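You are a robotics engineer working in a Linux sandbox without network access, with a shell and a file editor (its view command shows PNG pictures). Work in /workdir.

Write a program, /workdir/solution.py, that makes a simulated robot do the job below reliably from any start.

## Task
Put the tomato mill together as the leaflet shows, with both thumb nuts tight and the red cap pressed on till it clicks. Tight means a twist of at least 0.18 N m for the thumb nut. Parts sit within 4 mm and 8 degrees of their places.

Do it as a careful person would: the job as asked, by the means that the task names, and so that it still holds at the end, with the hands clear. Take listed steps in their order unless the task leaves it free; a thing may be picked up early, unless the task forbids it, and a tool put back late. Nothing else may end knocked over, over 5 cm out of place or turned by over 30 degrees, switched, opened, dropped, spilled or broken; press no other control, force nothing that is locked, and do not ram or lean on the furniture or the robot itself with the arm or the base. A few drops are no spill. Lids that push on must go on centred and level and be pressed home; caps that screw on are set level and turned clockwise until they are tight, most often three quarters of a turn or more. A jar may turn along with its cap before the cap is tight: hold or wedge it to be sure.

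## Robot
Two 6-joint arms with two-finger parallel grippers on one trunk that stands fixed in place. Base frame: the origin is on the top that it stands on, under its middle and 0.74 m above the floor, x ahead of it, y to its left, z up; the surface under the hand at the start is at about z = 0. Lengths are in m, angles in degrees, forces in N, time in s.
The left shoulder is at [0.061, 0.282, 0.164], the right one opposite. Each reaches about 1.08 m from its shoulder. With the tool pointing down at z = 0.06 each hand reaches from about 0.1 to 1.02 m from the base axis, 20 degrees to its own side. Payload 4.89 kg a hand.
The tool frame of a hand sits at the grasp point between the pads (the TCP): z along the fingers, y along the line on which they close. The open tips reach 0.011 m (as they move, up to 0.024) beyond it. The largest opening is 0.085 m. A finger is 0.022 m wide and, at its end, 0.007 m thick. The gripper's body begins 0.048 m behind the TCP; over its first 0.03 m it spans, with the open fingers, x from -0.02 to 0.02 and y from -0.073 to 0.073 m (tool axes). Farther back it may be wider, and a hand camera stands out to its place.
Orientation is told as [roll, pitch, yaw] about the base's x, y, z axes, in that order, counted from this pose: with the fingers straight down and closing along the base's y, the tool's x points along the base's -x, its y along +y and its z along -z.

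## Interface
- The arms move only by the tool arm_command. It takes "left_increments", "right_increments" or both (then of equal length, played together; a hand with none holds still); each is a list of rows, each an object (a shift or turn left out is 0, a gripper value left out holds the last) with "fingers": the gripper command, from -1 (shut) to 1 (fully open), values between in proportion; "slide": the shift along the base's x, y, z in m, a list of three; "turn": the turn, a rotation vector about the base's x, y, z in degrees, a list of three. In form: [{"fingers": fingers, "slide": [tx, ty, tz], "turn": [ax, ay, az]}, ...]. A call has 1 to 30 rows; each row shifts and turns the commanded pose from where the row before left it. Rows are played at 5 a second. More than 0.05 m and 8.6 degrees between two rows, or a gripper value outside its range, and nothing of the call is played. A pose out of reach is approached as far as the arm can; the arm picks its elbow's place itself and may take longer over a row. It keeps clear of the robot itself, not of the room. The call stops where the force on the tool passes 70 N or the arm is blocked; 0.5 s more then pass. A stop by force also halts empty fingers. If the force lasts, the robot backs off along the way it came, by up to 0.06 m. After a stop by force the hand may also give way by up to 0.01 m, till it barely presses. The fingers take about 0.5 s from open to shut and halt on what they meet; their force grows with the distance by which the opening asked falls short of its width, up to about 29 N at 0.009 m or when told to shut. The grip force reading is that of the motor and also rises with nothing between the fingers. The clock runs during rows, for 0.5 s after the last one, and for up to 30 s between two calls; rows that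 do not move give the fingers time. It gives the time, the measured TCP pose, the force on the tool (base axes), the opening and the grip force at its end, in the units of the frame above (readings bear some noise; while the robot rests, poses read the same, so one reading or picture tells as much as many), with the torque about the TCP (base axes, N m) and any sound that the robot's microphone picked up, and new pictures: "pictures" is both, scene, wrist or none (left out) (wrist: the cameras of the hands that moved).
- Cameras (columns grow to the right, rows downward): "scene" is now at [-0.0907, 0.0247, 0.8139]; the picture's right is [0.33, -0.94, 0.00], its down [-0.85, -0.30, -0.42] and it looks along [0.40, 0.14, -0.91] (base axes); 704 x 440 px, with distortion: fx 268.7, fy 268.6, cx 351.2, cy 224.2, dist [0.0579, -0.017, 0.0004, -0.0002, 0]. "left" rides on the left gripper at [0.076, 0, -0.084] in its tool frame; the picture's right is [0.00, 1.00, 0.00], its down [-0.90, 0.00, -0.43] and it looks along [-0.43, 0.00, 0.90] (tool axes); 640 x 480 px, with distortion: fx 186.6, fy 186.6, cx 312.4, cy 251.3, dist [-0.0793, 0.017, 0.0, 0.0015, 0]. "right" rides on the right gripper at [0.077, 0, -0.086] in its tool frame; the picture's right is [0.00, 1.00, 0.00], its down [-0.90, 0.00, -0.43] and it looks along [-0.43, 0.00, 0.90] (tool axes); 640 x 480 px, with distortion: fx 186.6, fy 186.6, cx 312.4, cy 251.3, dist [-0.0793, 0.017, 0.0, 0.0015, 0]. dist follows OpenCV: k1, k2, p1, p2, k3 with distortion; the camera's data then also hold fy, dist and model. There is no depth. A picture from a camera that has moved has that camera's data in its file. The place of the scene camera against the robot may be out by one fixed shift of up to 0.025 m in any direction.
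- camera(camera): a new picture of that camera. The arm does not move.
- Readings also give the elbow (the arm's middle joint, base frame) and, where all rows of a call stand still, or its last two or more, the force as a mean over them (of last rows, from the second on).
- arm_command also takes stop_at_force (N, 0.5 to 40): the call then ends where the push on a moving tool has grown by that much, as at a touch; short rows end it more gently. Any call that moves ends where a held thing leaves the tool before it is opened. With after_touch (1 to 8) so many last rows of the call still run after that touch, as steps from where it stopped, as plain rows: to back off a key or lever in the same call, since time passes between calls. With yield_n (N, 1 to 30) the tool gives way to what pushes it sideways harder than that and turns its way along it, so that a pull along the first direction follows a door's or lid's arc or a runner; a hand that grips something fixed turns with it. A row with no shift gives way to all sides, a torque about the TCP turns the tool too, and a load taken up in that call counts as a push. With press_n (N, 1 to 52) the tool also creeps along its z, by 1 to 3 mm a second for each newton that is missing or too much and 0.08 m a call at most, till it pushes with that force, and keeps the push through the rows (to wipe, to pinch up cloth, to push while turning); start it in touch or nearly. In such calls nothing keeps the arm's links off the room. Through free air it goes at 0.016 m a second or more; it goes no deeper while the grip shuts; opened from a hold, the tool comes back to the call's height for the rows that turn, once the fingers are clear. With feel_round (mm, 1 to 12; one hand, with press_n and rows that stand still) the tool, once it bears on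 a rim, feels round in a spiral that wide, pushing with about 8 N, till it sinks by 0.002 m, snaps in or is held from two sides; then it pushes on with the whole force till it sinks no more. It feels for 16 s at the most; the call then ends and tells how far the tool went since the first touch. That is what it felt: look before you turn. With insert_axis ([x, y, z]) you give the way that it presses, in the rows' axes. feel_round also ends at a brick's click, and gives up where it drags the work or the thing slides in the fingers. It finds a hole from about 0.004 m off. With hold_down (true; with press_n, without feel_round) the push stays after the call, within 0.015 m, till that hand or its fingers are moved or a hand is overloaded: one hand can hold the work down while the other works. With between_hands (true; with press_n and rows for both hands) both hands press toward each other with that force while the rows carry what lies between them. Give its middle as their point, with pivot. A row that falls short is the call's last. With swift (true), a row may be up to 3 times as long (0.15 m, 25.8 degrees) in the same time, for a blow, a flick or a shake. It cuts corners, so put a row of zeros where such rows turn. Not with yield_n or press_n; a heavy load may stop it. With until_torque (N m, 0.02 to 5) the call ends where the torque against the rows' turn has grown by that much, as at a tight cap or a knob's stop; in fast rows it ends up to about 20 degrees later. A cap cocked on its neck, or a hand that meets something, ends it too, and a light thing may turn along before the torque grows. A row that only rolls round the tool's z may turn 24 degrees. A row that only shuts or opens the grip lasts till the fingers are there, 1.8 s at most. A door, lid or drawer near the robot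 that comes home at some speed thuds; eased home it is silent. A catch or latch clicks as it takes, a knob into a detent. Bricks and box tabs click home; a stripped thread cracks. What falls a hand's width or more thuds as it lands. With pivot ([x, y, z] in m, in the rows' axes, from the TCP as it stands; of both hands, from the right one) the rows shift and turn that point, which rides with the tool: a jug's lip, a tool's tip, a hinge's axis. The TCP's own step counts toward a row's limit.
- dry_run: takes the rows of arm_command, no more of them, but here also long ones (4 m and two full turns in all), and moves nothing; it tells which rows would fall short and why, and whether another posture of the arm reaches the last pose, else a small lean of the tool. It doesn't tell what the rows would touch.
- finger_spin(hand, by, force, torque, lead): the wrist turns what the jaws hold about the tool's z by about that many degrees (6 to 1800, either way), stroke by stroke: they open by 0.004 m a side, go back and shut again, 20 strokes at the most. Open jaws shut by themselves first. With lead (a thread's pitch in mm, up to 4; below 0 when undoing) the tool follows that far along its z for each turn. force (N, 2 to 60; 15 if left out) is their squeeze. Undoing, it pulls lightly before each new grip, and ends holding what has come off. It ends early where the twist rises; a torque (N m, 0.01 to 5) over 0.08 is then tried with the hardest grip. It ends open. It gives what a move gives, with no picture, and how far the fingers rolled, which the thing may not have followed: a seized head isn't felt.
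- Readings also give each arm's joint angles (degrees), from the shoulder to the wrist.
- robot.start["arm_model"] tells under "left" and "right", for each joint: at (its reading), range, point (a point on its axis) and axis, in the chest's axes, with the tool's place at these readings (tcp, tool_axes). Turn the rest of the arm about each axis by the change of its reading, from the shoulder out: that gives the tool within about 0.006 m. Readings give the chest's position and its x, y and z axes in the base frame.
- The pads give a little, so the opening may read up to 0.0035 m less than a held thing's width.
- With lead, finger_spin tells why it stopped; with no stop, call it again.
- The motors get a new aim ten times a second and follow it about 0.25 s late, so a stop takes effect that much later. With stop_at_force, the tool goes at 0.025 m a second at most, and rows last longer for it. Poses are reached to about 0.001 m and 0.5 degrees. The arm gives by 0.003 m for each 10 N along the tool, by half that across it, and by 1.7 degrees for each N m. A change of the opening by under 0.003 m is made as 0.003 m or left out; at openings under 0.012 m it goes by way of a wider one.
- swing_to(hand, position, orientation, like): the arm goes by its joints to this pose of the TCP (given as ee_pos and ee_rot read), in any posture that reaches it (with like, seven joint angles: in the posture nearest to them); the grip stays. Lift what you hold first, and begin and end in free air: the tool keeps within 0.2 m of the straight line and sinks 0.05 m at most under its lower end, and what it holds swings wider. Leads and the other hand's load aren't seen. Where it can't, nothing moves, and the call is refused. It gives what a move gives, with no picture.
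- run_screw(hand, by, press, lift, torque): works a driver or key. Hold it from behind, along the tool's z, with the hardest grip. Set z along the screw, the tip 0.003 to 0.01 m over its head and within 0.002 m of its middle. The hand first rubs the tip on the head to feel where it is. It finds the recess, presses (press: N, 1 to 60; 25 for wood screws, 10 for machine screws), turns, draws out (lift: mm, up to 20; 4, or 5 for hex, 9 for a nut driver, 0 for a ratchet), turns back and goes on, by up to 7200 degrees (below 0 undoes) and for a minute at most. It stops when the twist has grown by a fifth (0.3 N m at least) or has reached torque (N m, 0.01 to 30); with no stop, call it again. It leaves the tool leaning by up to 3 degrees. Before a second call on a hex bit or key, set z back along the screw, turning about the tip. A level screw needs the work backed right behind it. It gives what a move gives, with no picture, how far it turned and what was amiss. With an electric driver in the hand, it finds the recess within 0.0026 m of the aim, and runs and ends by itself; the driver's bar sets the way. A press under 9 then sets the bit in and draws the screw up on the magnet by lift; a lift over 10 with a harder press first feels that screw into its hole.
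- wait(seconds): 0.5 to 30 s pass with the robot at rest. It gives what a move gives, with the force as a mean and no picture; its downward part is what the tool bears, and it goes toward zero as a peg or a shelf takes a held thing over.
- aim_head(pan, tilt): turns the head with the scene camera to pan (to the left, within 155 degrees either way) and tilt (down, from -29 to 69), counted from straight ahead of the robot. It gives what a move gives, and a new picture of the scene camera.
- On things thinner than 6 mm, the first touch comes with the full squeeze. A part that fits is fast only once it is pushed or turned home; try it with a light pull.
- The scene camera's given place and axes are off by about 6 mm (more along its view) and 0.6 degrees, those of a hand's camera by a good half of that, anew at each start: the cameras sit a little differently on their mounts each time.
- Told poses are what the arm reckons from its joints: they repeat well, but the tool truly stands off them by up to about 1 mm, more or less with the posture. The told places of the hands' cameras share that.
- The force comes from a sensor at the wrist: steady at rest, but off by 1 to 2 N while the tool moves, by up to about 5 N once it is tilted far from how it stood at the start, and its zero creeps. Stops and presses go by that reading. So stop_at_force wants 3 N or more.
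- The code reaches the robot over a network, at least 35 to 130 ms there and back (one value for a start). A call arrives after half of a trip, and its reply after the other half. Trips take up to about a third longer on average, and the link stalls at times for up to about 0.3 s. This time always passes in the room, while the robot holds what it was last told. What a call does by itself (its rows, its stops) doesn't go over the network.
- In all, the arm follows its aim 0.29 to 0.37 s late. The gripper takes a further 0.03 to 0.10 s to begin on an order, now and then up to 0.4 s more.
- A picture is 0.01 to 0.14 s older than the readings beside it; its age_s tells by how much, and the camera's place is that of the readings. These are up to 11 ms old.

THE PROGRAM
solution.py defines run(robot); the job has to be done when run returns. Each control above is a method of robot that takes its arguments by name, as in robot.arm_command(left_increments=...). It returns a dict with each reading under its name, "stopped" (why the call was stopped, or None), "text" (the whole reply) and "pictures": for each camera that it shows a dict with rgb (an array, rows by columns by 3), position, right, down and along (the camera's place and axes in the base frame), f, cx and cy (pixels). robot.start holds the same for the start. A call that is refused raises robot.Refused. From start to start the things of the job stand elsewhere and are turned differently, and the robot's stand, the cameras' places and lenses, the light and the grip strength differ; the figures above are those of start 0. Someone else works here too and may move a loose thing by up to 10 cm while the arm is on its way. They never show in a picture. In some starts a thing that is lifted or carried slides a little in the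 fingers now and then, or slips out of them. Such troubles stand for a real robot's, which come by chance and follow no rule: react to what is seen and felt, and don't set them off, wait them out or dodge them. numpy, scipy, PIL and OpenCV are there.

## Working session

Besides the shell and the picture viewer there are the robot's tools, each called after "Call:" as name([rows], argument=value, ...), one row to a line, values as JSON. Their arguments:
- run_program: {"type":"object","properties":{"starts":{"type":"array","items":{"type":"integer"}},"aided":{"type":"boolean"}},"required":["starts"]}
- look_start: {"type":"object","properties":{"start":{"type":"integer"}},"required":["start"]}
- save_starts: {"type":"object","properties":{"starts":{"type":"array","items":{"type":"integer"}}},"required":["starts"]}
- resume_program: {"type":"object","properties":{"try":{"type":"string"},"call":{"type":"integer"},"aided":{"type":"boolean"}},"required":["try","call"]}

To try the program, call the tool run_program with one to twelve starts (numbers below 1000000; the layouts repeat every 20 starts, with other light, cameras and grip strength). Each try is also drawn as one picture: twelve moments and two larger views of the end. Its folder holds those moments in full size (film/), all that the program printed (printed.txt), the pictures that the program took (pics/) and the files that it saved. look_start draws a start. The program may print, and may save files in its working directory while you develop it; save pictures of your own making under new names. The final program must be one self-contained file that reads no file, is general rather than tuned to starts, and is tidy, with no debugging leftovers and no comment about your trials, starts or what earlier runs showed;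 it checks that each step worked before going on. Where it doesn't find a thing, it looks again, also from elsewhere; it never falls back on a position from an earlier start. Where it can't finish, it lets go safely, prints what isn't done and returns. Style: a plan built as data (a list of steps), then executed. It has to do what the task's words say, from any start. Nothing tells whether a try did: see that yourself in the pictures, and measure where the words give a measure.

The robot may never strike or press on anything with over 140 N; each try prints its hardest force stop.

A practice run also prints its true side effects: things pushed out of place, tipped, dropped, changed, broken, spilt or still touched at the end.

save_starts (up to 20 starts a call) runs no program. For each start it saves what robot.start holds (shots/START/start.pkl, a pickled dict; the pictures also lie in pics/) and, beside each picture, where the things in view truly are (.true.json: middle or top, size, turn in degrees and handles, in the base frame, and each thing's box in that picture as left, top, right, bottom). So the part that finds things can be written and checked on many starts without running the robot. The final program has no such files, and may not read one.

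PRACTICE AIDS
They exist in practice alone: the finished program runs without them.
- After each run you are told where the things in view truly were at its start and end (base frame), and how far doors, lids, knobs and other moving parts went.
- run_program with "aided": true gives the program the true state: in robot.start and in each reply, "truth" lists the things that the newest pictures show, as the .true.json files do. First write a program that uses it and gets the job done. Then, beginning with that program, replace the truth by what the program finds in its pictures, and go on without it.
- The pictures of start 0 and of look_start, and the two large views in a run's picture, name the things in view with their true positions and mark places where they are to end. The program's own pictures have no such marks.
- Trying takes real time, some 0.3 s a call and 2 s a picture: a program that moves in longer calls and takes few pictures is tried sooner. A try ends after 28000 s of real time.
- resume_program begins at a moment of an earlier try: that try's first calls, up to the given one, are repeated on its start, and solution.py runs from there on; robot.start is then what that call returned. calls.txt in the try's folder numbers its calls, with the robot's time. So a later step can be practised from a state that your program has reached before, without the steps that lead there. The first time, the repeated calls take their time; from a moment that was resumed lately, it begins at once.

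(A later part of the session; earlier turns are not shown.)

```bash
cd /workdir; cat src/d_view.py src/d_zfind.py
```

```text
# ---------------------------------------------------------------- pictures

TABLE_COLOUR = np.array([1.0, 0.84, 0.42], np.float32)

# Middle and spread of log(red / green), log(blue / green) and log(green) in a balanced picture.
COLOURS = {"table": ((0.17, -0.66, -0.14), (0.025, 0.06, 0.25)),
           "pale": ((0.08, -0.32, -0.3), (0.035, 0.11, 0.38)),
           "black": ((0.15, -0.44, -1.4), (0.07, 0.17, 0.33)),
           "blue": ((-0.11, 0.12, -0.75), (0.09, 0.12, 0.4)),
           "wood": ((0.36, -0.62, -0.68), (0.1, 0.13, 0.3)),
           "brass": ((0.26, -0.95, -0.3), (0.06, 0.17, 0.35)),
           "red": ((1.05, -0.45, -1.2), (0.22, 0.2, 0.35))}


def sample(image, uv):
    """An image's values at any stack of pixel places."""
    flat = uv.reshape(-1, 2).astype(np.float32)
    padded = np.resize(flat, (len(flat) // 1024 + 1, 1024, 2))
    values = cv2.remap(image, padded, None, cv2.INTER_LINEAR, borderMode=cv2.BORDER_REPLICATE)
    return values.reshape(-1, *image.shape[2:])[:len(flat)].reshape(uv.shape[:-1] + image.shape[2:])


def blur(image, sigma):
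    return cv2.GaussianBlur(image, (0, 0), sigma)


def balanced(rgb):
    """The picture with colour cast and uneven light taken out, going by the yellow table."""
    small = blur(rgb, 2)[2::4, 2::4] + 1
    red, green, blue = np.moveaxis(small, -1, 0)
    yellow = np.where((green < red * 1.02) & (green > red * 0.68) & (red > np.median(red) * 0.7), 1 - blue / green, 0)
    cast = np.median(small[yellow >= np.percentile(yellow, 95) - 0.1], axis=0)
    red, green, blue = np.moveaxis(small / cast, -1, 0)
    table = np.exp(-((red / green - 0.98) / 0.08) ** 2 - ((blue / green - 1.1) / 0.22) ** 2) * np.clip(green * 5 - 1.5, 0, 1)
    light = (blur(table * green, 7) + 0.03) / (blur(table, 7) + 0.03)
    return rgb * TABLE_COLOUR / cast / cv2.resize(light, rgb.shape[1::-1])[..., None]


def gripper_hulls(opening):
    """Convex pieces, in the tool frame, that cover the gripper as its camera sees it."""
    tip, half = tip_reach(opening), opening / 2
    pieces = [[(x, y, z) for x in (-0.03, 0.03) for y in (-0.04, 0.04) for z in (-0.059, -0.1)]]
    for side in (-1, 1):
        pad = [(half, tip), (half + 0.007, tip), (half + 0.013, tip - 0.012), (half, tip - 0.04), (half + 0.014, tip - 0.04)]
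        link = [(half + 0.001, tip - 0.04), (half + 0.03, tip - 0.044), (0.004 + half / 8, -0.075), (0.08 + half / 4, -0.095)]
        pieces += [[(x, side * y, z) for x in (-0.011, 0.011) for y, z in pad],
                   [(x, side * y, z) for x in (-0.012, 0.014) for y, z in link]]
    return [np.array(piece) for piece in pieces]


class View:
    """A picture of a hand's camera, with the hand's pose and the robot's balls when it was taken."""

    def __init__(self, picture, tool, opening, robot, mount):
        self.rgb = balanced(picture["rgb"].astype(np.float32))
        self.glare = (picture["rgb"].min(2) > 215).astype(np.float32)
        self.lens = picture["f"], picture["fy"], picture["cx"], picture["cy"], picture["dist"]
        self.told = pose(picture["position"], np.transpose([picture["right"], picture["down"], picture["along"]]))
        self.tool, self.opening, self.robot, self.load = tool, opening, robot, None
        self.set_mount(mount)

    def set_mount(self, mount):
        """Correct the camera's told place, and mark the pixels that the gripper leaves free."""
        self.frame = self.told @ mount
        self.eye = self.frame[:3, 3]
        self.free = np.zeros(self.rgb.shape[:2], np.float32)
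        self.free[4:-4, 4:-4] = 1
        for piece in gripper_hulls(self.opening):
            cv2.fillConvexPoly(self.free, cv2.convexHull(self.project(carry(self.tool, piece)).astype(np.int32)), 0)
        self.free = cv2.erode(self.free, np.ones((3, 3)))

    def project(self, points, frame=None):
        frame = self.frame if frame is None else frame
        local = (points - frame[:3, 3]) @ frame[:3, :3]
        depth = np.maximum(local[..., 2], 1e-3)
        x, y = np.clip(local[..., 0] / depth, -9, 9), np.clip(local[..., 1] / depth, -9, 9)
        fx, fy, cx, cy, (k1, k2, p1, p2, _) = self.lens
        r2 = np.minimum(x * x + y * y, 6)
        bulge = 1 + r2 * (k1 + k2 * r2)
        return np.stack([fx * (x * bulge + 2 * p1 * x * y + p2 * (r2 + 2 * x * x)) + cx,
                         fy * (y * bulge + 2 * p2 * x * y + p1 * (r2 + 2 * y * y)) + cy], -1)

    def shows(self, points, things):
        """Which points lie in the picture with neither the robot nor one of the things before them."""
        shown = sample(self.free, self.project(points)) > 0.99
        points = points[shown]
        rays, lengths = unit(self.eye - points), np.linalg.norm(self.eye - points, axis=1)[:, None]

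        def chords(centres, radii):
            from_eye = rays @ (self.eye - centres).T
            half = np.sqrt(np.maximum(radii ** 2 - ((self.eye - centres) ** 2).sum(1) + from_eye ** 2, 0))
            return np.maximum(lengths - from_eye - half, 0.0012), np.minimum(lengths - from_eye + half, lengths)

        clear = np.greater_equal(*chords(self.robot[:, :3], self.robot[:, 3])).all(1)
        for thing in [*things, self.load] if self.load else things:
            gone, end = np.squeeze(chords(thing.middle[None], thing.shape.extent), -1)
            for _ in range(30):
                live = np.flatnonzero(clear & (gone < end))
                if not len(live):
                    break
                apart = thing.distance(points[live] + rays[live] * gone[live, None])
                clear[live[apart < -0.0002]] = False
                gone[live] += np.maximum(apart, 0) + 0.0012
        shown[shown] = clear
        return shown

    def level(self, points, height):
        """Where the camera's rays through the points pass a height."""
        return self.eye + (points - self.eye) * (height - self.eye[2]) / (points[..., 2:] - self.eye[2])

    def outline(self, thing, things=None):
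        """The thing's edge points in its own frame, their pixels and normals; given things, only those shown."""
        edges = thing.shape.edges(carry(inverse(thing.frame), self.eye))
        if things is not None:
            edges = edges[self.shows(carry(thing.frame, edges[:, :3]), [thing, *things])]
        return edges

    def trace(self, frame, edges, camera=None):
        """Where edge points fall in the picture, and the edges' normals there."""
        uv = self.project(carry(frame, edges[:, :3]), camera)
        along = unit(self.project(carry(frame, edges[:, :3] + edges[:, 3:] * 1e-4), camera) - uv)
        return uv, along[:, ::-1] * (-1, 1)

    def nearest_edges(self, uv, normals, radius):
        """For each pixel place, how far along its normal the likeliest edge lies, and how strong it is."""
        steps = np.arange(-radius - 2, radius + 2.01, 0.25)
        line = uv[:, None] + normals[:, None] * steps[:, None]
        profile = sum(sample(self.rgb, line + normals[:, None, ::-1] * (-k, k)) for k in (-1, 0, 1)) / 3
        slope = np.linalg.norm(gaussian_filter1d(profile, 2.5, axis=1, order=1), axis=2) * 4
        before, here, after = slope[:, 7:-9], slope[:, 8:-8], slope[:, 9:-7]
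        merit = np.sqrt(here) * (here >= before) * (here > after) * np.exp(-0.85 * (steps[8:-8] / radius) ** 2)
        best = np.arange(len(uv)), merit.argmax(1)
        bend = np.minimum(before[best] - 2 * here[best] + after[best], -1e-9)
        return steps[8:-8][best[1]] + 0.125 * (before[best] - after[best]) / bend, here[best] * (merit[best] > 0)

    @cached_property
    def grain(self):
        """At each pixel, the direction across the edge there as a doubled angle; short where there is no edge."""
        smooth = blur(self.rgb, 0.7)
        du, dv = cv2.Sobel(smooth, -1, 1, 0, scale=1 / 8), cv2.Sobel(smooth, -1, 0, 1, scale=1 / 8)
        uu, vv, uv = (blur(product.sum(2), 0.9) for product in (du * du, dv * dv, du * dv))
        return np.dstack([uu - vv, 2 * uv]) / (uu + vv + 0.03 ** 2)[..., None]

    @cached_property
    def soft_grain(self):
        return blur(self.grain * self.free[..., None], 0.8)

    @cached_property
    def tints(self):
        """For each colour, how likely each pixel is to show it."""
        red, green, blue = np.moveaxis(np.log(blur(self.rgb, 0.7) + 0.02), -1, 0)
        features = np.dstack([red - green, blue - green, green])
        odds = {name: (1 + (((features - np.float32(middle)) / np.float32(spread)) ** 2).sum(2) / 8) ** -5.5
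                      / np.float32(np.prod(spread) ** 0.5) for name, (middle, spread) in COLOURS.items()}
        total = sum(odds.values()) + 0.05
        return {name: chance / total for name, chance in odds.items()}


def doubled(normals):
    """Directions as their doubled angles, so that opposite ones are alike."""
    return np.stack([normals[:, 0] ** 2 - normals[:, 1] ** 2, 2 * normals[:, 0] * normals[:, 1]], -1)


def nudged(frame, step):
    """A frame shifted (m) and turned (degrees) along its own axes."""
    return frame @ pose(step[:3], spin(step[3:], 1))


def settle_on(misfit, spread, start, scale):
    """Robust least squares, each unknown held near zero within its spread."""
    free = np.flatnonzero(spread)
    x, probes = start.copy(), np.diag(spread * 1e-3)[free]
    for _ in range(4):
        error = misfit(x)
        slopes = np.stack([misfit(x + probe) - error for probe in probes], 1) * 1e3
        weighted = slopes.T / (1 + (error / scale) ** 2) / (2 * scale) ** 2
        step = np.linalg.solve(weighted @ slopes + np.eye(len(free)), weighted @ error + x[free] / spread[free])
        x[free] -= spread[free] * step
    return x


def fit(views, thing, spread, things=(), radii=(4, 2.5, 1.5, 1.5), about=None, mount=np.zeros(6)):
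    """Move a thing till its edges lie on those in the views; with `mount`, the views' camera too.

    spread: how far it may be off along and about each axis of the frame `about` (else its own), in m and degrees.
    Gives the thing as fitted and the change to the camera's mount.
    """
    about = thing.frame if about is None else about
    within = inverse(about) @ thing.frame
    x, outlines = np.zeros(12), []
    for turn, radius in enumerate(radii):
        now = Thing(thing.kind, nudged(about, x[:6]) @ within)
        if turn % 2 == 0:
            outlines = [(view, view.outline(now, things)) for view in views]
        matches = []
        for view, edges in outlines:
            if len(edges):
                uv, normals = view.trace(now.frame, edges, nudged(view.frame, x[6:]))
                offsets, strength = view.nearest_edges(uv, normals, radius)
                real = strength > 0.02
                matches.append((view, edges[real, :3], (uv + normals * offsets[:, None])[real], normals[real]))
        if not matches:
            break

        def misfit(trial):
            frame = nudged(about, trial[:6]) @ within
            return np.concatenate([((view.project(carry(frame, points), nudged(view.frame, trial[6:])) - uv) * normals).sum(1)
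                                   for view, points, uv, normals in matches])

        x = settle_on(misfit, np.r_[spread, mount], x, max(0.35, radius / 5))
    return Thing(thing.kind, nudged(about, x[:6]) @ within), nudged(np.eye(4), x[6:])


# ---------------------------------------------------------------- finding things

def stance(height, tilt=0.0, toward=0.0):
    """A way to lie: the origin's height in mm, and how far and toward which of its sides the thing's axis leans."""
    return pose(UP * height * MM, spin(spin(UP, toward)[:, 1], tilt))


@dataclass
class Looks:
    """How to spot a kind of thing: a patch or ring of colour (middle and radius in mm), and the ways it may lie.

    stances: as it is laid out; tumbles: (tilt, toward) after a fall; leeway: how far off its patch may be seen.
    """
    colour: str
    patch: tuple
    radius: float
    stances: list
    yaws: range = range(1)
    spread: tuple = (0.004, 0.004, 0, 0, 0, 0)
    leeway: tuple = (9, 9)
    tumbles: tuple = ()
    hollow: bool = False

    @property
    def compact(self):
        """Whether the patch is small enough for its height to be told from the views."""
        return self.radius < 20


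def tumbles(tilts, sides=(0,)):
    return tuple((tilt, side) for tilt in tilts for side in sides)


FLAT, LOOSE = (0.004, 0.004, 0, 0, 0, 6), (0.004, 0.004, 0.003, 6, 6, 8)
ANY_TILT = tumbles((20, 50, 70, 90, 110, 135, 160, 180))
ON_TABLE, IN_MILL, ANY_HEIGHT = (0.012, 0.028), np.arange(0.08, 0.19, 0.012), np.arange(0.004, 0.2, 0.004)

LOOKS = {
    "bowl": Looks("blue", (0, 0, 128), 88, [stance(0)], range(-180, 0, 6), FLAT, (17, 17), hollow=True),
    "leaflet": Looks("pale", (0, 45, 85), 130, [stance(0)], range(-150, -29, 3), FLAT, (170, 70)),
    "bridge": Looks("blue", (0, 0, 8), 60, [stance(12), stance(0)], range(-90, 90, 3), (0.004, 0.004, 0.001, 0, 0, 3), (90, 20),
                    tumbles((4,), (0, 180)) + tumbles((20,), (90, 270))),
    "sieve": Looks("pale", (0, 0, 3), 48, [stance(0)], leeway=(23, 23), tumbles=tumbles((8, 18))),
    "paddle": Looks("pale", (0, 0, 14), 44, [stance(0, 14, 130), stance(14)] + [stance(7, 19, side) for side in range(0, 360, 45)],
                    range(0, 360, 15), LOOSE, (22, 22), tumbles((120,), range(0, 360, 30))),
    "paddle holder": Looks("wood", (0, 0, 6), 42, [stance(0)], leeway=(21, 21)),
    "crank": Looks("wood", (68, 0, 28), 14, [stance(0)], range(0, 360, 6), FLAT,
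                   tumbles=tumbles((87, 115), (90, 270)) + tumbles((153,), (180,))),
    "cap": Looks("red", (0, 0, 10), 12, [stance(0)], tumbles=ANY_TILT),
    "spring": Looks("black", (0, 0, 17), 12, [stance(0)], tumbles=ANY_TILT[:4]),
    "nut": Looks("brass", (0, 0, 11), 12, [stance(0)], leeway=(16, 16), tumbles=ANY_TILT),
}


def lattice(reach, step):
    """Level shifts on a square grid."""
    lines = [np.arange(-int(far / step), int(far / step) + 1) * step for far in np.broadcast_to(reach, 2)]
    return np.stack(np.meshgrid(*lines, [0.0], indexing="ij"), -1)[:, :, 0]


def unclaimed(view, points, colour, things):
    """Which points the view shows with no known thing of that colour before or behind them."""
    return view.shows(view.level(points, 0), [thing for thing in things if colour in thing.shape.colours])


def patches(views, looks, things, middle, reach, heights):
    """Places where the views agree on a patch that no known thing accounts for: (strength, place), the strongest first.

    Where its height is open, a patch over the table must have something to rest on.
    """
    cells = 16 if looks.hollow else 4
    grid = lattice(reach, looks.radius * MM / cells)[:, :, None] + [(middle[0], middle[1], z) for z in heights]
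    radius = np.linalg.norm(lattice(2, 1 / cells), axis=-1)
    inner, outer = np.exp(-((radius - 1) / 0.07) ** 2 if looks.hollow else -radius ** 2), np.exp(-radius ** 2 / 4)
    inner, outer = inner / inner.sum(), outer / outer.sum()
    votes, voters = np.zeros(grid.shape[:3]), 1
    for view in views:
        uv = view.project(grid)
        tint, table = sample(view.tints[looks.colour], uv), sample(view.tints["table"] * view.free, uv)
        lit = tint > 0.2
        lit[lit] = view.shows(grid[lit], things) & unclaimed(view, grid[lit], looks.colour, things)
        patch = cv2.filter2D(tint * lit, -1, inner - outer, borderType=cv2.BORDER_CONSTANT)
        votes += np.atleast_3d(np.maximum(patch, 0) * (0.3 + cv2.filter2D(table, -1, outer)))
        voters = voters + sample(view.free, uv)
    votes /= np.sqrt(voters)
    aloft = (grid[..., 2] > max(ON_TABLE)) & (votes > 0) & (len(heights) > 1)
    votes[aloft] *= np.any([thing.distance(grid[aloft]) < looks.radius * MM * 1.5 for thing in things], axis=0)
    peaks = (votes >= cv2.dilate(votes.max(2), np.ones((7, 7)))[..., None]) & (votes > 0.01)
    return sorted(zip(votes[peaks], grid[peaks]), key=lambda patch: -patch[0])


def best_poses(views, kind, frames, shifts, count, points=110):
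    """Of all frames under all small shifts, those whose edges agree best with the views."""
    scores = np.zeros((len(frames), len(shifts)))
    hiding = () if len(frames) == 1 or SHAPES[kind].extent < 0.03 else None
    for view in views:
        for score, frame in zip(scores, frames):
            edges = view.outline(Thing(kind, frame), hiding)
            edges = edges[::len(edges) // points + 1]
            uv, normals = view.trace(frame, edges)
            slopes = (view.project(carry(frame, edges[:, :3]) + spin(UP, -yaw_of(frame))[:, None] * MM) - uv) / MM
            score += (sample(view.soft_grain, uv + np.tensordot(shifts, slopes, 1)) * doubled(normals)).sum((1, 2)) / (len(edges) + 5)
    return [shifted(frames[i], spin(UP, yaw_of(frames[i])) @ shifts[scores[i].argmax()])
            for i in np.argsort(-scores.max(1))[:count]]


def merit(views, thing, things):
    """From 0 to 1, how well the views bear out the thing's edges and its colours."""
    edges, tints = [], []
    every = len(thing.shape.cloud) // 150 + 1
    cloud, colours = carry(thing.frame, thing.shape.cloud[::every]), thing.shape.colours[::every]
    for view in views:
        uv, normals = view.trace(thing.frame, view.outline(thing, things))
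        edges.append((sample(view.grain, uv) * doubled(normals)).sum(-1))
        shown = view.shows(cloud + unit(view.eye - cloud) * 0.006, [thing, *things])
        for name in set(colours):
            uv = view.project(cloud[shown & (colours == name)])
            tints.append(np.maximum(sample(view.tints[name], uv), sample(view.glare, uv) * (name in ("brass", "pale"))))
    edges, tints = np.concatenate(edges), np.concatenate(tints)
    full = len(views[0].outline(thing))
    return edges.sum() / max(len(edges), 0.3 * full) * min(1.0, 0.55 + 0.6 * tints.sum() / (len(tints) + 1))


def home_in(views, thing, things, spread, leeway=0.008):
    """The thing as the views show it, looked for within a small level shift of where it is thought to be."""
    shifts = lattice(leeway, max(leeway / 8, min(np.linalg.norm(view.eye - thing.middle) for view in views) / 200))
    frame = best_poses(views, thing.kind, [thing.frame], shifts.reshape(-1, 3), 1, 400)[0]
    found = fit(views, Thing(thing.kind, frame), spread, things, about=pose(frame[:3, 3]))[0]
    found.merit = merit(views, found, things)
    return found


def find(views, kind, things, middle, reach):
    """The likeliest pose of a kind of thing, as it is laid out, near a place and apart from the things already known."""
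    looks = LOOKS[kind]
    patch = np.multiply(looks.patch, MM)
    leeway = np.multiply(looks.leeway, MM)
    best = None
    for _, place in patches(views, looks, things, middle, reach, carry(looks.stances[0], patch)[2:])[:6]:
        near = sorted((view for view in views if looks.hollow or view.shows(place[None], things)[0]),
                      key=lambda view: np.linalg.norm(view.eye - place) ** 2 / abs(view.eye - place)[2])[:4]
        if not near or best and best.merit > 0.62:
            continue
        frames = [pose(axes=spin(UP, yaw)) @ lie for lie in looks.stances for yaw in looks.yaws]
        frames = [shifted(frame, (place - carry(frame, patch)) * (1, 1, 0)) for frame in frames]
        shifts = lattice(leeway, max(leeway[1] / 16, np.linalg.norm(near[0].eye - place) / 140)).reshape(-1, 3)
        for frame in best_poses(near, kind, frames, shifts, 3 if len(looks.stances) > 2 else 1):
            thing = home_in(near, Thing(kind, frame), things, looks.spread, min(leeway[1], 0.02))
            cloud = carry(thing.frame, thing.shape.cloud[thing.shape.colours == looks.colour])
            own = max(unclaimed(view, cloud[::len(cloud) // 60 + 1], looks.colour, things).mean() for view in near)
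            if own > 0.45 and thing.merit > (best.merit if best else 0.3):
                best = thing
    return best


# ---------------------------------------------------------------- finding a part that fell

def resting(kind, tilt, toward):
    """The frame of a thing that leans so and touches the table."""
    axes = stance(0, tilt, toward)[:3, :3]
    return pose(UP * -(SHAPES[kind].edges(axes[0] * 9)[:, :3] @ axes[2]).min(), axes)


def as_laid_out(thing):
    """Whether a part stands on the table or on its holder as it does at first."""
    return any(abs(tilt_of(thing.frame) - tilt_of(lie)) < 10 and abs(thing.frame - lie)[2, 3] < 0.008
               for lie in LOOKS[thing.kind].stances)


class Window:
    """A view's colours round a place, on a small grid of rays. It tells a small round part's ends apart by their shading."""

    def __init__(self, view, place, radius, things):
        along = unit(place - view.eye)
        across = unit(np.cross(along, (0.01, 0, 1)))
        grid = lattice(1, 1 / 20)
        points = place + (grid[..., :1] * across + grid[..., 1:2] * np.cross(along, across)) * radius
        self.rays, self.radius = unit(points - view.eye), radius
        self.starts, self.table = points - self.rays * radius, view.level(points, 0)
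        self.shown = view.shows(self.starts, things) & (np.linalg.norm(grid, axis=-1) <= 1)
        self.colours = np.sqrt(np.abs(sample(view.rgb, view.project(points))))[self.shown]
        self.ground = np.dstack([np.ones(grid.shape[:2]), grid[..., :2]])
        self.softness = 16 * np.linalg.norm(place - view.eye) / view.lens[0] / radius

    def misfit(self, thing):
        """How badly the part's image, under the light that suits it best, matches the colours."""
        local, distance = inverse(thing.frame), thing.shape.distance
        points, rays = carry(local, self.starts), self.rays @ thing.frame[:3, :3]
        for _ in range(16):
            apart = distance(points)[..., None]
            points = points + rays * np.minimum(apart, self.radius)
        hit = apart < 0.0003
        normals = unit(np.dstack([distance(points + step) - distance(points - step) for step in np.eye(3) * 0.0004]))
        openness = np.clip(distance(points + normals * 0.006) / 0.006, 0, 1)[..., None]
        shading = np.dstack([hit, normals, normals * np.roll(normals, 1, -1), normals[..., :2] ** 2]) * openness
        shadow = np.exp(-np.maximum(distance(carry(local, self.table)), 0) / 0.006)
        terms = blur(np.dstack([shading * hit, hit, np.dstack([self.ground, shadow]) * ~hit]), self.softness)[self.shown]
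        weights = np.linalg.solve(terms.T @ terms + 0.3 * np.eye(terms.shape[1]), terms.T @ self.colours)
        return np.log(np.sqrt(((terms @ weights - self.colours) ** 2).sum(1) + 1e-4).mean())


def lies_at(views, kind, place, count):
    """For each way in which a part may lie with its patch at a place, the poses that suit the views best."""
    looks = LOOKS[kind]
    patch, leeway = np.multiply(looks.patch, MM), np.multiply(looks.leeway, MM)
    shifts = lattice(leeway, max(leeway[1] / 16, np.linalg.norm(views[0].eye - place) / 140)).reshape(-1, 3)
    for lie in looks.stances + [resting(kind, *tumble) for tumble in looks.tumbles]:
        yaws = range(0, 360, looks.yaws.step if len(looks.yaws) > 1 else 20) if tilt_of(lie) % 180 else looks.yaws
        above = place[2] - carry(lie, patch)[2]
        frames = [pose(UP * above * (looks.compact and above > 0.012), spin(UP, yaw)) @ lie for yaw in yaws]
        frames = [shifted(frame, (place - carry(frame, patch)) * (1, 1, 0)) for frame in frames]
        for frame in best_poses(views, kind, frames, shifts, count):
            yield Thing(kind, frame)


def play_of(thing):
    """How far a part may be off the pose that it is thought to have."""
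    if as_laid_out(thing):
        return LOOKS[thing.kind].spread
    return LOOSE if thing.lowest > 0.006 else (0.003, 0.003, 0.0005, 3, 3, 8)


def by_shading(views, kind, things, place):
    """A small round part's likeliest pose at a place."""
    windows = [Window(view, place, SHAPES[kind].extent * 1.25, things) for view in views]
    windows = [window for window in windows if window.shown[10:-10, 10:-10].mean() > 0.5]

    def misfit(thing):
        return sum(window.misfit(thing) for window in windows)

    tried = sorted(lies_at(views, kind, place, 18), key=misfit)
    tried = tried[:10] + [thing for thing in tried[10:] if tilt_of(thing.frame) % 180 < 1]
    best = min(tried + [fit(views, thing, play_of(thing), things, about=pose(thing.middle))[0] for thing in tried], key=misfit)
    if as_laid_out(best):
        best = Thing(kind, pose((best.middle - best.shape.middle) * (1, 1, 0)))
    best.merit = merit(views, best, things) if windows else 0.0
    return best


def find_fallen(views, kind, things, middle):
    """The likeliest pose of a part close to a place, however it has come to lie; None if nothing shows there."""
    looks = LOOKS[kind]
    heights = ANY_HEIGHT if looks.compact else ON_TABLE[:1]
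    for _, place in patches(views, looks, things, middle, looks.radius * MM + 0.03, heights)[:1]:
        if looks.compact and len(looks.yaws) == 1:
            return by_shading(views, kind, things, place)
        return max((home_in(views, thing, things, play_of(thing), 0.003) for thing in lies_at(views, kind, place, 2)),
                   key=lambda thing: thing.merit)
    return None
```

```bash
cd /workdir; cat src/e_arm.py src/f_cell.py
```

```text
# ---------------------------------------------------------------- moving an arm

SELF_MARGIN, MAST_MARGIN = 0.031, 0.025
CEILING = 0.38


class Arm:
    """One arm: its readings, the pose it was last told, and the moves it can make."""

    def __init__(self, cell, side):
        self.cell, self.side = cell, side
        self.linkage = Linkage(side, cell.reply)
        self.aim = self.tool
        self.mount = np.eye(4)
        self.load = self.part = self.grasp = None
        self.parked = False

    def read(self, name):
        return self.cell.reply[f"{self.side}_{name}"]

    @property
    def tool(self):
        turn = Rotation.from_euler("xyz", self.read("ee_rot"), degrees=True).as_matrix()
        return pose(self.read("ee_pos"), turn @ FINGERS_DOWN)

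    @property
    def held(self):
        """What the hand holds, in the base frame."""
        return self.load and Thing(self.load.kind, self.tool @ self.load.frame)

    @property
    def other(self):
        return self.cell.arms["right" if self.side == "left" else "left"]

    def balls(self, tools, opening, load=None):
        """The hand, and what it holds, as balls for a stack of tool poses."""
        own = hand_balls(opening)
        if load:
            cloud = load.shape.cloud[::max(1, len(load.shape.cloud) // 90)]
            own = np.vstack([own, np.c_[carry(load.frame, cloud), np.full(len(cloud), 0.003)]])
        centres = np.einsum("nij,kj->nki", tools[:, :3, :3], own[:, :3]) + tools[:, None, :3, 3]
        return np.concatenate([centres, np.broadcast_to(own[:, 3:], centres.shape[:2] + (1,))], -1)

    def body(self, tool=None):
        """The whole arm as balls."""
        tools = (self.tool if tool is None else tool)[None]
        _, upper, lower = self.linkage.solve(tools)
        return np.vstack([self.linkage.column, upper[0], lower[0], self.balls(tools, WIDEST)[0, :8]])

    def room(self, tools, opening, things, load=None, alone=False):
        """The least gap to the things and to the robot at each tool pose; negative where the arm cannot go.

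        alone: as if the other arm were parked.
        """
        tools = np.asarray(tools)
        ok, upper, lower = self.linkage.solve(tools)
        least = np.full(len(tools), -1.0)
        tools, upper, lower = tools[ok], upper[ok], lower[ok]
        if not ok.any():
            return least
        hand = self.balls(tools, opening, load)
        moving, bulk = np.concatenate([hand, lower], 1), np.concatenate([hand[:, :8], lower], 1)
        other = self.other.body(self.other.rest_pose() if alone else None)
        columns = np.vstack([other[:2], self.linkage.column])
        gaps = [gap(bulk, other) - SELF_MARGIN, gap(upper, other) - SELF_MARGIN,
                gap(bulk[:, np.r_[:8, -8:0]], upper[:, :12]) - SELF_MARGIN,
                gap(hand[:, :8], lower[:, :11]) - SELF_MARGIN,
                gap(np.concatenate([hand[:, :len(hand_balls(opening))], lower], 1), columns) - SELF_MARGIN, gap(hand, columns),
                gap(moving, Linkage.MAST), gap(upper, Linkage.MAST) - MAST_MARGIN,
                gap(hand, other[:21]) - 0.008,
                (bulk[..., 2] - bulk[..., 3]).min(1), self.cell.far_edge() - (moving[..., 0] + moving[..., 3]).max(1)]
        gaps += [(thing.distance(moving[..., :3], 0.08) - moving[..., 3]).min(1) for thing in things]
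        least[ok] = np.min(gaps, axis=0)
        return least

    def arc(self, a, b):
        """Poses from a to b round the arm's base, the wrist turning the way that its joint allows."""
        hub, ends = self.linkage.hub, []
        for tool in (a, b):
            dx, dy = tool[:2, 3] - hub[:2]
            upright = pose(axes=tool[:3, :3] @ FINGERS_DOWN)
            bearing, yaw = self.linkage.bearing(tool[:3, 3] - tool[:3, 2] * TOOL_LENGTH), yaw_of(upright)
            lean = Rotation.from_matrix(spin(UP, -yaw) @ upright[:3, :3]).as_rotvec(degrees=True)
            ends.append([np.degrees(np.arctan2(dy, dx)), np.hypot(dx, dy), tool[2, 3], bearing + wrap(yaw - bearing), *lean])
        first, change = np.array(ends[0]), np.subtract(ends[1], ends[0])
        length = np.hypot(np.radians(change[0]) * max(ends[0][1], ends[1][1]), change[1])
        rows = max(1, int(np.ceil(max(length / 0.034, np.linalg.norm(change[3:]) / 7.5))))
        poses = []
        for t in np.arange(rows + 1) / rows:
            around, far, z, yaw, *lean = first + change * t
            position = hub * (1, 1, 0) + spin(UP, around)[:, 0] * far + UP * z
            poses.append(pose(position, spin(UP, yaw) @ spin(lean, 1) @ FINGERS_DOWN))
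        return np.array(poses)

    def route(self, a, b, opening, things, load=None):
        """The cheapest heights along the arc from a to b: its poses and cost, or None where there is no way."""
        track = self.arc(a, b)
        levels = np.arange(min(a[2, 3], b[2, 3]), max(CEILING, a[2, 3], b[2, 3]) + 0.012, 0.024)
        first, last = np.abs(levels - a[2, 3]).argmin(), np.abs(levels - b[2, 3]).argmin()
        grid = np.repeat(track[:, None], len(levels), 1)
        grid[:, :, 2, 3] = levels
        grid[0, first], grid[-1, last] = a, b
        room = np.array([self.room(column, opening, things, load) for column in grid])
        room[0, (room[0] < 0.003) & (room[0] > room[0, first] - 0.001)] = 0.003
        height_toll = 3 * levels if load else 12 * np.abs(levels - 0.22)
        toll = np.where(room > 0.002, 1 + height_toll + 30 * np.maximum(1 - room / 0.03, 0) ** 2, np.inf)
        costs, queue, before = {}, [(0.0, (0, first), None)], {}
        while queue:
            cost, node, parent = heapq.heappop(queue)
            if node in costs:
                continue
            costs[node], before[node] = cost, parent
            for step, climb in ((0, 1), (0, -1), (1, 0), (1, 1), (1, -1)):
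                i, j = node[0] + step, node[1] + climb
                if i < len(track) and 0 <= j < len(levels):
                    price = max(toll[i, j], toll[node[0], j], toll[i, node[1]] if step else 0)
                    if np.isfinite(price):
                        heapq.heappush(queue, (cost + price, (i, j), node))
        node = (len(track) - 1, last)
        if node not in costs:
            return None
        cost, poses = costs[node], []
        while before[node]:
            poses.append(grid[node])
            node = before[node]
        return poses[::-1], cost

    def way(self, a, b, opening, things, load=None):
        """A clear way from a to b, straight along the arc or else by way of a place in the open."""
        direct = self.route(a, b, opening, things, load)
        if direct:
            return direct[0]
        for x, y in ((0.36, 0.1), (0.45, 0.35), (0.3, -0.15)):
            via = pose((x, self.linkage.sign * y, 0.3), tool_axes(-self.linkage.sign * 30))
            legs = [self.route(p, q, opening, things, load) for p, q in ((a, via), (via, b))]
            if all(legs):
                return legs[0][0] + legs[1][0]
        return None

    def play(self, poses, opening=None, **options):
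        """Send the tool through the poses; True unless it was stopped or fell short."""
        poses = [p for a, b in zip([self.aim] + list(poses), poses) for p in straight(a, b, 0.048, 8.4)]
        for first in range(0, len(poses), 30):
            batch = poses[first:first + 30]
            rows = [{"slide": (b[:3, 3] - a[:3, 3]).tolist(), "turn": turn_between(a, b).tolist()}
                    for a, b in zip([self.aim] + batch, batch)]
            if opening is not None:
                rows[0]["fingers"] = float(np.clip(2 * opening / WIDEST - 1, -1, 1))
            reply = self.cell.call("arm_command", **{f"{self.side}_increments": rows}, **options)
            stopped = reply["stopped"] or "out of reach" in reply["text"]
            self.aim = self.tool if stopped else batch[-1]
            self.check_load()
            if stopped:
                return False
        return True

    def check_load(self):
        if self.load and self.read("opening") < self.grasp.grip.width * MM * 0.4:
            self.cell.last_seen[self.part.name] = self.held
            self.load = None
            raise Trouble("it slipped out of the fingers")

    def move(self, poses, opening=None):
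        """Send the tool through poses that should be free."""
        if not self.play(poses, opening):
            raise Trouble(f"the {self.side} arm was stopped on its way")

    def fingers(self, opening):
        self.play([self.aim], opening)

    def slide(self, by, step=0.04, **options):
        """Shift the tool straight from where it was last told to be."""
        return self.play(straight(self.aim, shifted(self.aim, by), step), **options)

    def lower(self, height, step, force):
        """Go straight down to a height; False if a touch of that force ends it sooner."""
        return self.slide(UP * (height - self.aim[2, 3]), step, stop_at_force=force)

    def settle(self, goal, attempts=3):
        """Bring the tool onto a pose close by, as nearly as the arm's steps of 1 mm and half a degree allow."""
        for attempt in range(attempts):
            steps = np.r_[(goal[:3, 3] - self.tool[:3, 3]) / MM, turn_between(self.tool, goal) * 2]
            steps = np.round(steps) * (np.abs(steps) > 0.5 + 0.1 * attempt)
            if not steps.any():
                return
            self.move([pose(self.aim[:3, 3] + steps[:3] * MM, spin(steps[3:], 0.5) @ self.aim[:3, :3])])

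    def command(self, name, **arguments):
        """A call that moves the tool in a way of its own."""
        reply = self.cell.call(name, **arguments)
        self.aim = self.tool
        self.check_load()
        return reply

    def press(self, way, **how):
        """Push along a way with the tool otherwise at rest."""
        self.command("arm_command", **{f"{self.side}_increments": [{}] * 5}, insert_axis=way.tolist(), **how)

    def look(self):
        picture = self.cell.call("camera", camera=self.side)["pictures"][self.side]
        robot = np.vstack([self.body()[:-12], self.other.body(), Linkage.MAST])
        view = View(picture, self.tool, self.read("opening"), robot, self.mount)
        view.load = self.held
        return view

    def rest_pose(self, bearing=150, far=0.56):
        turn = self.linkage.sign * bearing
        return pose(self.linkage.hub * (1, 1, 0) + spin(UP, turn)[:, 0] * far + UP * 0.36, tool_axes(turn))

    def park(self):
        """Swing the arm back, close in to its base, where it is out of the other's way."""
        if not self.parked:
            self.go(self.rest_pose(10, 0.36), alone=False)
            self.swing([self.rest_pose(115, 0.34), self.rest_pose()])
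            self.parked = True

    def swing(self, stations):
        self.move([p for a, b in zip([self.aim] + stations, stations) for p in self.arc(a, b)[1:]])

    def go(self, goal, opening=None, alone=True):
        """Travel to a pose by a clear way, the other arm parked first."""
        if alone:
            self.other.park()
        if self.parked:
            self.swing([self.rest_pose(115, 0.34), self.rest_pose(10, 0.36)])
            self.parked = False
        if opening is not None and opening < self.read("opening") - 0.005:
            self.fingers(opening)
        poses = self.way(self.aim, goal, opening or self.read("opening"), self.cell.obstacles(), self.load)
        if poses is None:
            raise NoWay(f"the {self.side} arm has no clear way")
        self.move(poses + [goal], opening)


# ---------------------------------------------------------------- knowing where things are

# Places high above the table from which a hand looks, as (x, y, yaw) for the left arm; each sweep takes the next set.
SWEEPS = (((0.42, 0.3, 0), (0.38, 0.02, 0), (0.3, -0.28, -60)),
          ((0.4, 0.55, 40), (0.48, 0.25, -90), (0.28, 0.05, -140), (0.45, -0.2, -20)),
          ((0.35, 0.45, -60), (0.5, 0.4, 60), (0.32, 0.1, 30), (0.35, -0.15, -120)))
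SURE = 0.55
BOWL_TO_SILL = 0.41


def remount(views, mount):
    for view in views:
        view.set_mount(mount)
    return views


def fit_mount(views, bowl):
    """The bowl's pose and the camera's mount that go best with the views: first from where each alone shows the bowl."""
    slopes, places = [], []
    for view in remount(views, np.eye(4)):
        frame = bowl.frame
        for reach in (0.027, 0.007):
            frames = [raised(frame, z) for z in np.linspace(-reach, reach, 13)]
            frame = best_poses([view], "bowl", frames, lattice(reach, reach / 18).reshape(-1, 3), 1, 250)[0]
        slopes.append(np.c_[np.eye(3, 2), -view.told[:3, :3]])
        places.append(frame[:3, 3])
    x, y, *shift = np.linalg.lstsq(np.vstack(slopes), np.concatenate(places), rcond=None)[0]
    bowl, mount = Thing("bowl", pose((x, y, 0), bowl.frame[:3, :3])), pose(shift)
    for radii in ((4, 3, 2, 1.5), (3, 2, 1.5, 1.5), (2, 1.5)):
        bowl, change = fit(remount(views, mount), bowl, (0.02, 0.02, 0, 0, 0, 5), radii=radii, mount=(0.005,) * 3 + (0.6,) * 3)
        mount = mount @ change
    bowl.merit = merit(remount(views, mount), bowl, [])
    return bowl, mount


def kind_of(name):
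    return "nut" if name.endswith("nut") else name


class Cell:
    """The robot, and where it believes the things to be."""

    def __init__(self, robot):
        self.robot, self.reply = robot, robot.start
        self.things, self.last_seen, self.fitted, self.failed_grasps = {}, {}, [], []
        self.mill_in_doubt, self.heard = False, ""
        self.arms = {side: Arm(self, side) for side in ("left", "right")}
        self.sweeps = {arm: cycle(SWEEPS) for arm in self.arms.values()}

    def call(self, name, **arguments):
        try:
            reply = getattr(self.robot, name)(**arguments)
        except self.robot.Refused as refusal:
            raise Trouble(f"{name} was refused: {refusal}")
        if "left_ee_pos" in reply:
            self.reply = reply
        self.heard += str(reply.get("heard", ""))
        return reply

    def by_readiness(self):
        """The arms, the one that is out first."""
        return sorted(self.arms.values(), key=lambda arm: arm.parked)

    def lose(self, name):
        """Give up knowing where a thing is, but for a hint where to look."""
        if name in self.things:
            self.last_seen[name] = self.things.pop(name)

    def height(self, name):
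        """How high a thing's origin lies in the bowl's frame, in mm."""
        return (self.things[name].frame - self.things["bowl"].frame)[2, 3] / MM

    def far_edge(self):
        """How far ahead an arm may reach: the window sill lies beyond."""
        return self.things["bowl"].frame[0, 3] + BOWL_TO_SILL if "bowl" in self.things else np.inf

    def table(self):
        """The middle and the reach of the region in which things are looked for."""
        return (self.things["bowl"].frame[:2, 3] + (0.02, 0), (0.4, 0.65)) if "bowl" in self.things else ((0.35, 0), 0.7)

    def obstacles(self, *but):
        return [thing for name, thing in self.things.items() if name not in but]

    def pictures(self, arm, tools):
        """A view from each of the tool poses that the arm has a clear way to."""
        views = []
        for tool in tools:
            with suppress(NoWay):
                arm.go(tool, None if arm.load else WIDEST)
                views.append(arm.look())
        return views

    def sweep(self, arm):
        sign = arm.linkage.sign
        return self.pictures(arm, [pose((x, sign * y, 0.31), tool_axes(sign * yaw)) for x, y, yaw in next(self.sweeps[arm])])

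    def look_round(self, place, lowest=0.25):
        """Views of a place from several sides, each from the lowest clear height, if possible with nothing in between."""
        def hidden(tool):
            line = np.linspace(carry(tool, CAMERA_AT), place, 40)[:-4]
            return any(thing.distance(line).min() < 0.004 for thing in self.obstacles())

        views = []
        for arm in self.by_readiness():
            tools = []
            for side in (-100, 0, 100):
                turned = [tool_axes(arm.linkage.bearing(place) + side + turn) for turn in (0, -30, 30)]
                stack = [pose(place * (1, 1, 0) + UP * z + axes[:, 0] * 0.03, axes)
                         for z in np.arange(lowest, 0.265, 0.03) for axes in turned]
                tools += sorted(compress(stack, arm.room(stack, WIDEST, self.obstacles(), alone=True) > 0.008), key=hidden)[:1]
            views += self.pictures(arm, tools)
            if len(views) > 1:
                break
        return views

    def spot(self, views, name, least=0.0):
        """Look for a thing in the views, unless it is known, and note its pose."""
        found = name not in self.things and find(views, kind_of(name), self.obstacles(), *self.table())
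        if found and found.merit > least:
            self.things[name] = found
        return self.things.get(name)

    def calibrate(self, arm):
        """Find how a hand's camera truly sits, from three sides of the empty bowl."""
        bowl, tools = self.things["bowl"], []
        for yaw, height in ((-130, 0.2), (-40, 0.26), (50, 0.2)):
            axes = tool_axes(arm.linkage.sign * yaw)
            tools.append(pose(bowl.frame[:3, 3] + UP * height - axes[:, 0] * 0.03, axes))
        views = self.pictures(arm, tools)
        bowl, mount = fit_mount(views, bowl) if len(views) > 1 else (None, None)
        if not bowl or bowl.merit < 0.74:
            self.lose("bowl")
            raise Trouble("the pictures of the bowl do not agree")
        self.things["bowl"], arm.mount = bowl, mount
        return views

    def survey(self, names):
        """Look over the table with each hand, and note the bowl, the leaflet, the holders and the named parts."""
        for arm in self.arms.values():
            if not arm.parked:
                arm.slide(UP * max(0.34 - arm.aim[2, 3], 0))
        views = []
        for arm in (self.arms["right"], self.arms["left"]):
            high = self.sweep(arm)
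            for name in ("bowl", "leaflet"):
                if not self.spot(high, name):
                    raise Trouble(f"the {name} is not to be seen")
            close = self.calibrate(arm)
            views += remount(close + high, arm.mount)
        self.things["leaflet"] = find(views, "leaflet", self.obstacles("leaflet"), *self.table()) or self.things["leaflet"]
        for least in (SURE, 0.0):
            for name in sorted(names, key=lambda name: -SHAPES[kind_of(name)].extent):
                self.spot(views, name, least)
                self.add_bridge_holder()
        self.spot(views, "paddle holder")

    def add_bridge_holder(self):
        """A bridge that lies off the table has its holder under it."""
        bridge = self.things.get("bridge")
        if bridge and bridge.lowest > 0.006:
            self.things["bridge holder"] = Thing("bridge holder", raised(bridge.frame, -bridge.frame[2, 3]))

    def recheck(self, views, name):
        """The thing's pose from close views: where it was, or else somewhere near."""
        thing = self.things[name]
        found = home_in(views, thing, self.obstacles(name), LOOKS[thing.kind].spread)
        if found.merit < SURE and as_laid_out(thing):
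            other = find(views, thing.kind, self.obstacles(name), thing.middle, 0.15)
            found = other if other and other.merit > found.merit + 0.03 else found
        if found.merit < (0.36 if as_laid_out(thing) else 0.22):
            self.lose(name)
            raise Trouble(f"the {name} is not where it was")
        self.things[name] = found
        return found

    def likely_places(self, views, looks):
        """Where on the table or in the mill the views show a patch like a part's, the likeliest place first."""
        found = patches(views, looks, self.obstacles(), *self.table(), ON_TABLE)
        if looks.compact:
            found += patches(views, looks, self.obstacles(), self.things["bowl"].middle, 0.12, IN_MILL)
        return [place for _, place in sorted(found, key=lambda patch: -patch[0])]

    def sightings(self, name):
        """What might be a lost part: looked for round its last place, then all over the table, and each time from close by."""
        kind, last, views, tried = kind_of(name), self.last_seen.get(name), [], []
        extent = SHAPES[kind].extent
        for arm in (None, *self.by_readiness()):
            if arm:
                views += self.sweep(arm)
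            elif last:
                views = self.look_round(last.middle)
                if views and not LOOKS[kind].compact:
                    yield home_in(views, last, self.obstacles(), play_of(last))
            fresh = [place for place in self.likely_places(views, LOOKS[kind])
                     if all(np.linalg.norm(place - old) > extent for old in tried)]
            for place in fresh[:2]:
                tried.append(place)
                yield find_fallen(self.look_round(place, min(place[2] + extent + 0.03, 0.25)), kind, self.obstacles(), place)

    def search(self, name):
        """Find a lost part, however it lies."""
        best = None
        for found in filter(None, self.sightings(name)):
            best = found if not best or found.merit > best.merit else best
            if best.merit > SURE - 0.1:
                break
        if not best or best.merit < 0.3:
            raise Trouble(f"the {name} is not to be found")
        self.things[name] = best

    def locate_mill(self, views):
        """Fit the bowl anew; the parts in it go along."""
        before = self.things["bowl"]
        bowl = home_in(views, before, self.obstacles("bowl"), (0.004, 0.004, 0.001, 0, 0, 3))
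        if bowl.merit < SURE:
            bowl = find(views, "bowl", self.obstacles("bowl", *self.fitted), before.middle, 0.25)
        self.mill_in_doubt = not bowl or bowl.merit < SURE
        if self.mill_in_doubt:
            raise Trouble("the bowl is not where it was")
        if abs(wrap(yaw_of(bowl.frame) - yaw_of(before.frame))) > 90:
            bowl.frame = bowl.frame @ pose(axes=spin(UP, 180))
        for name in self.fitted:
            self.things[name].frame = bowl.frame @ inverse(before.frame) @ self.things[name].frame
        self.things["bowl"] = bowl
```

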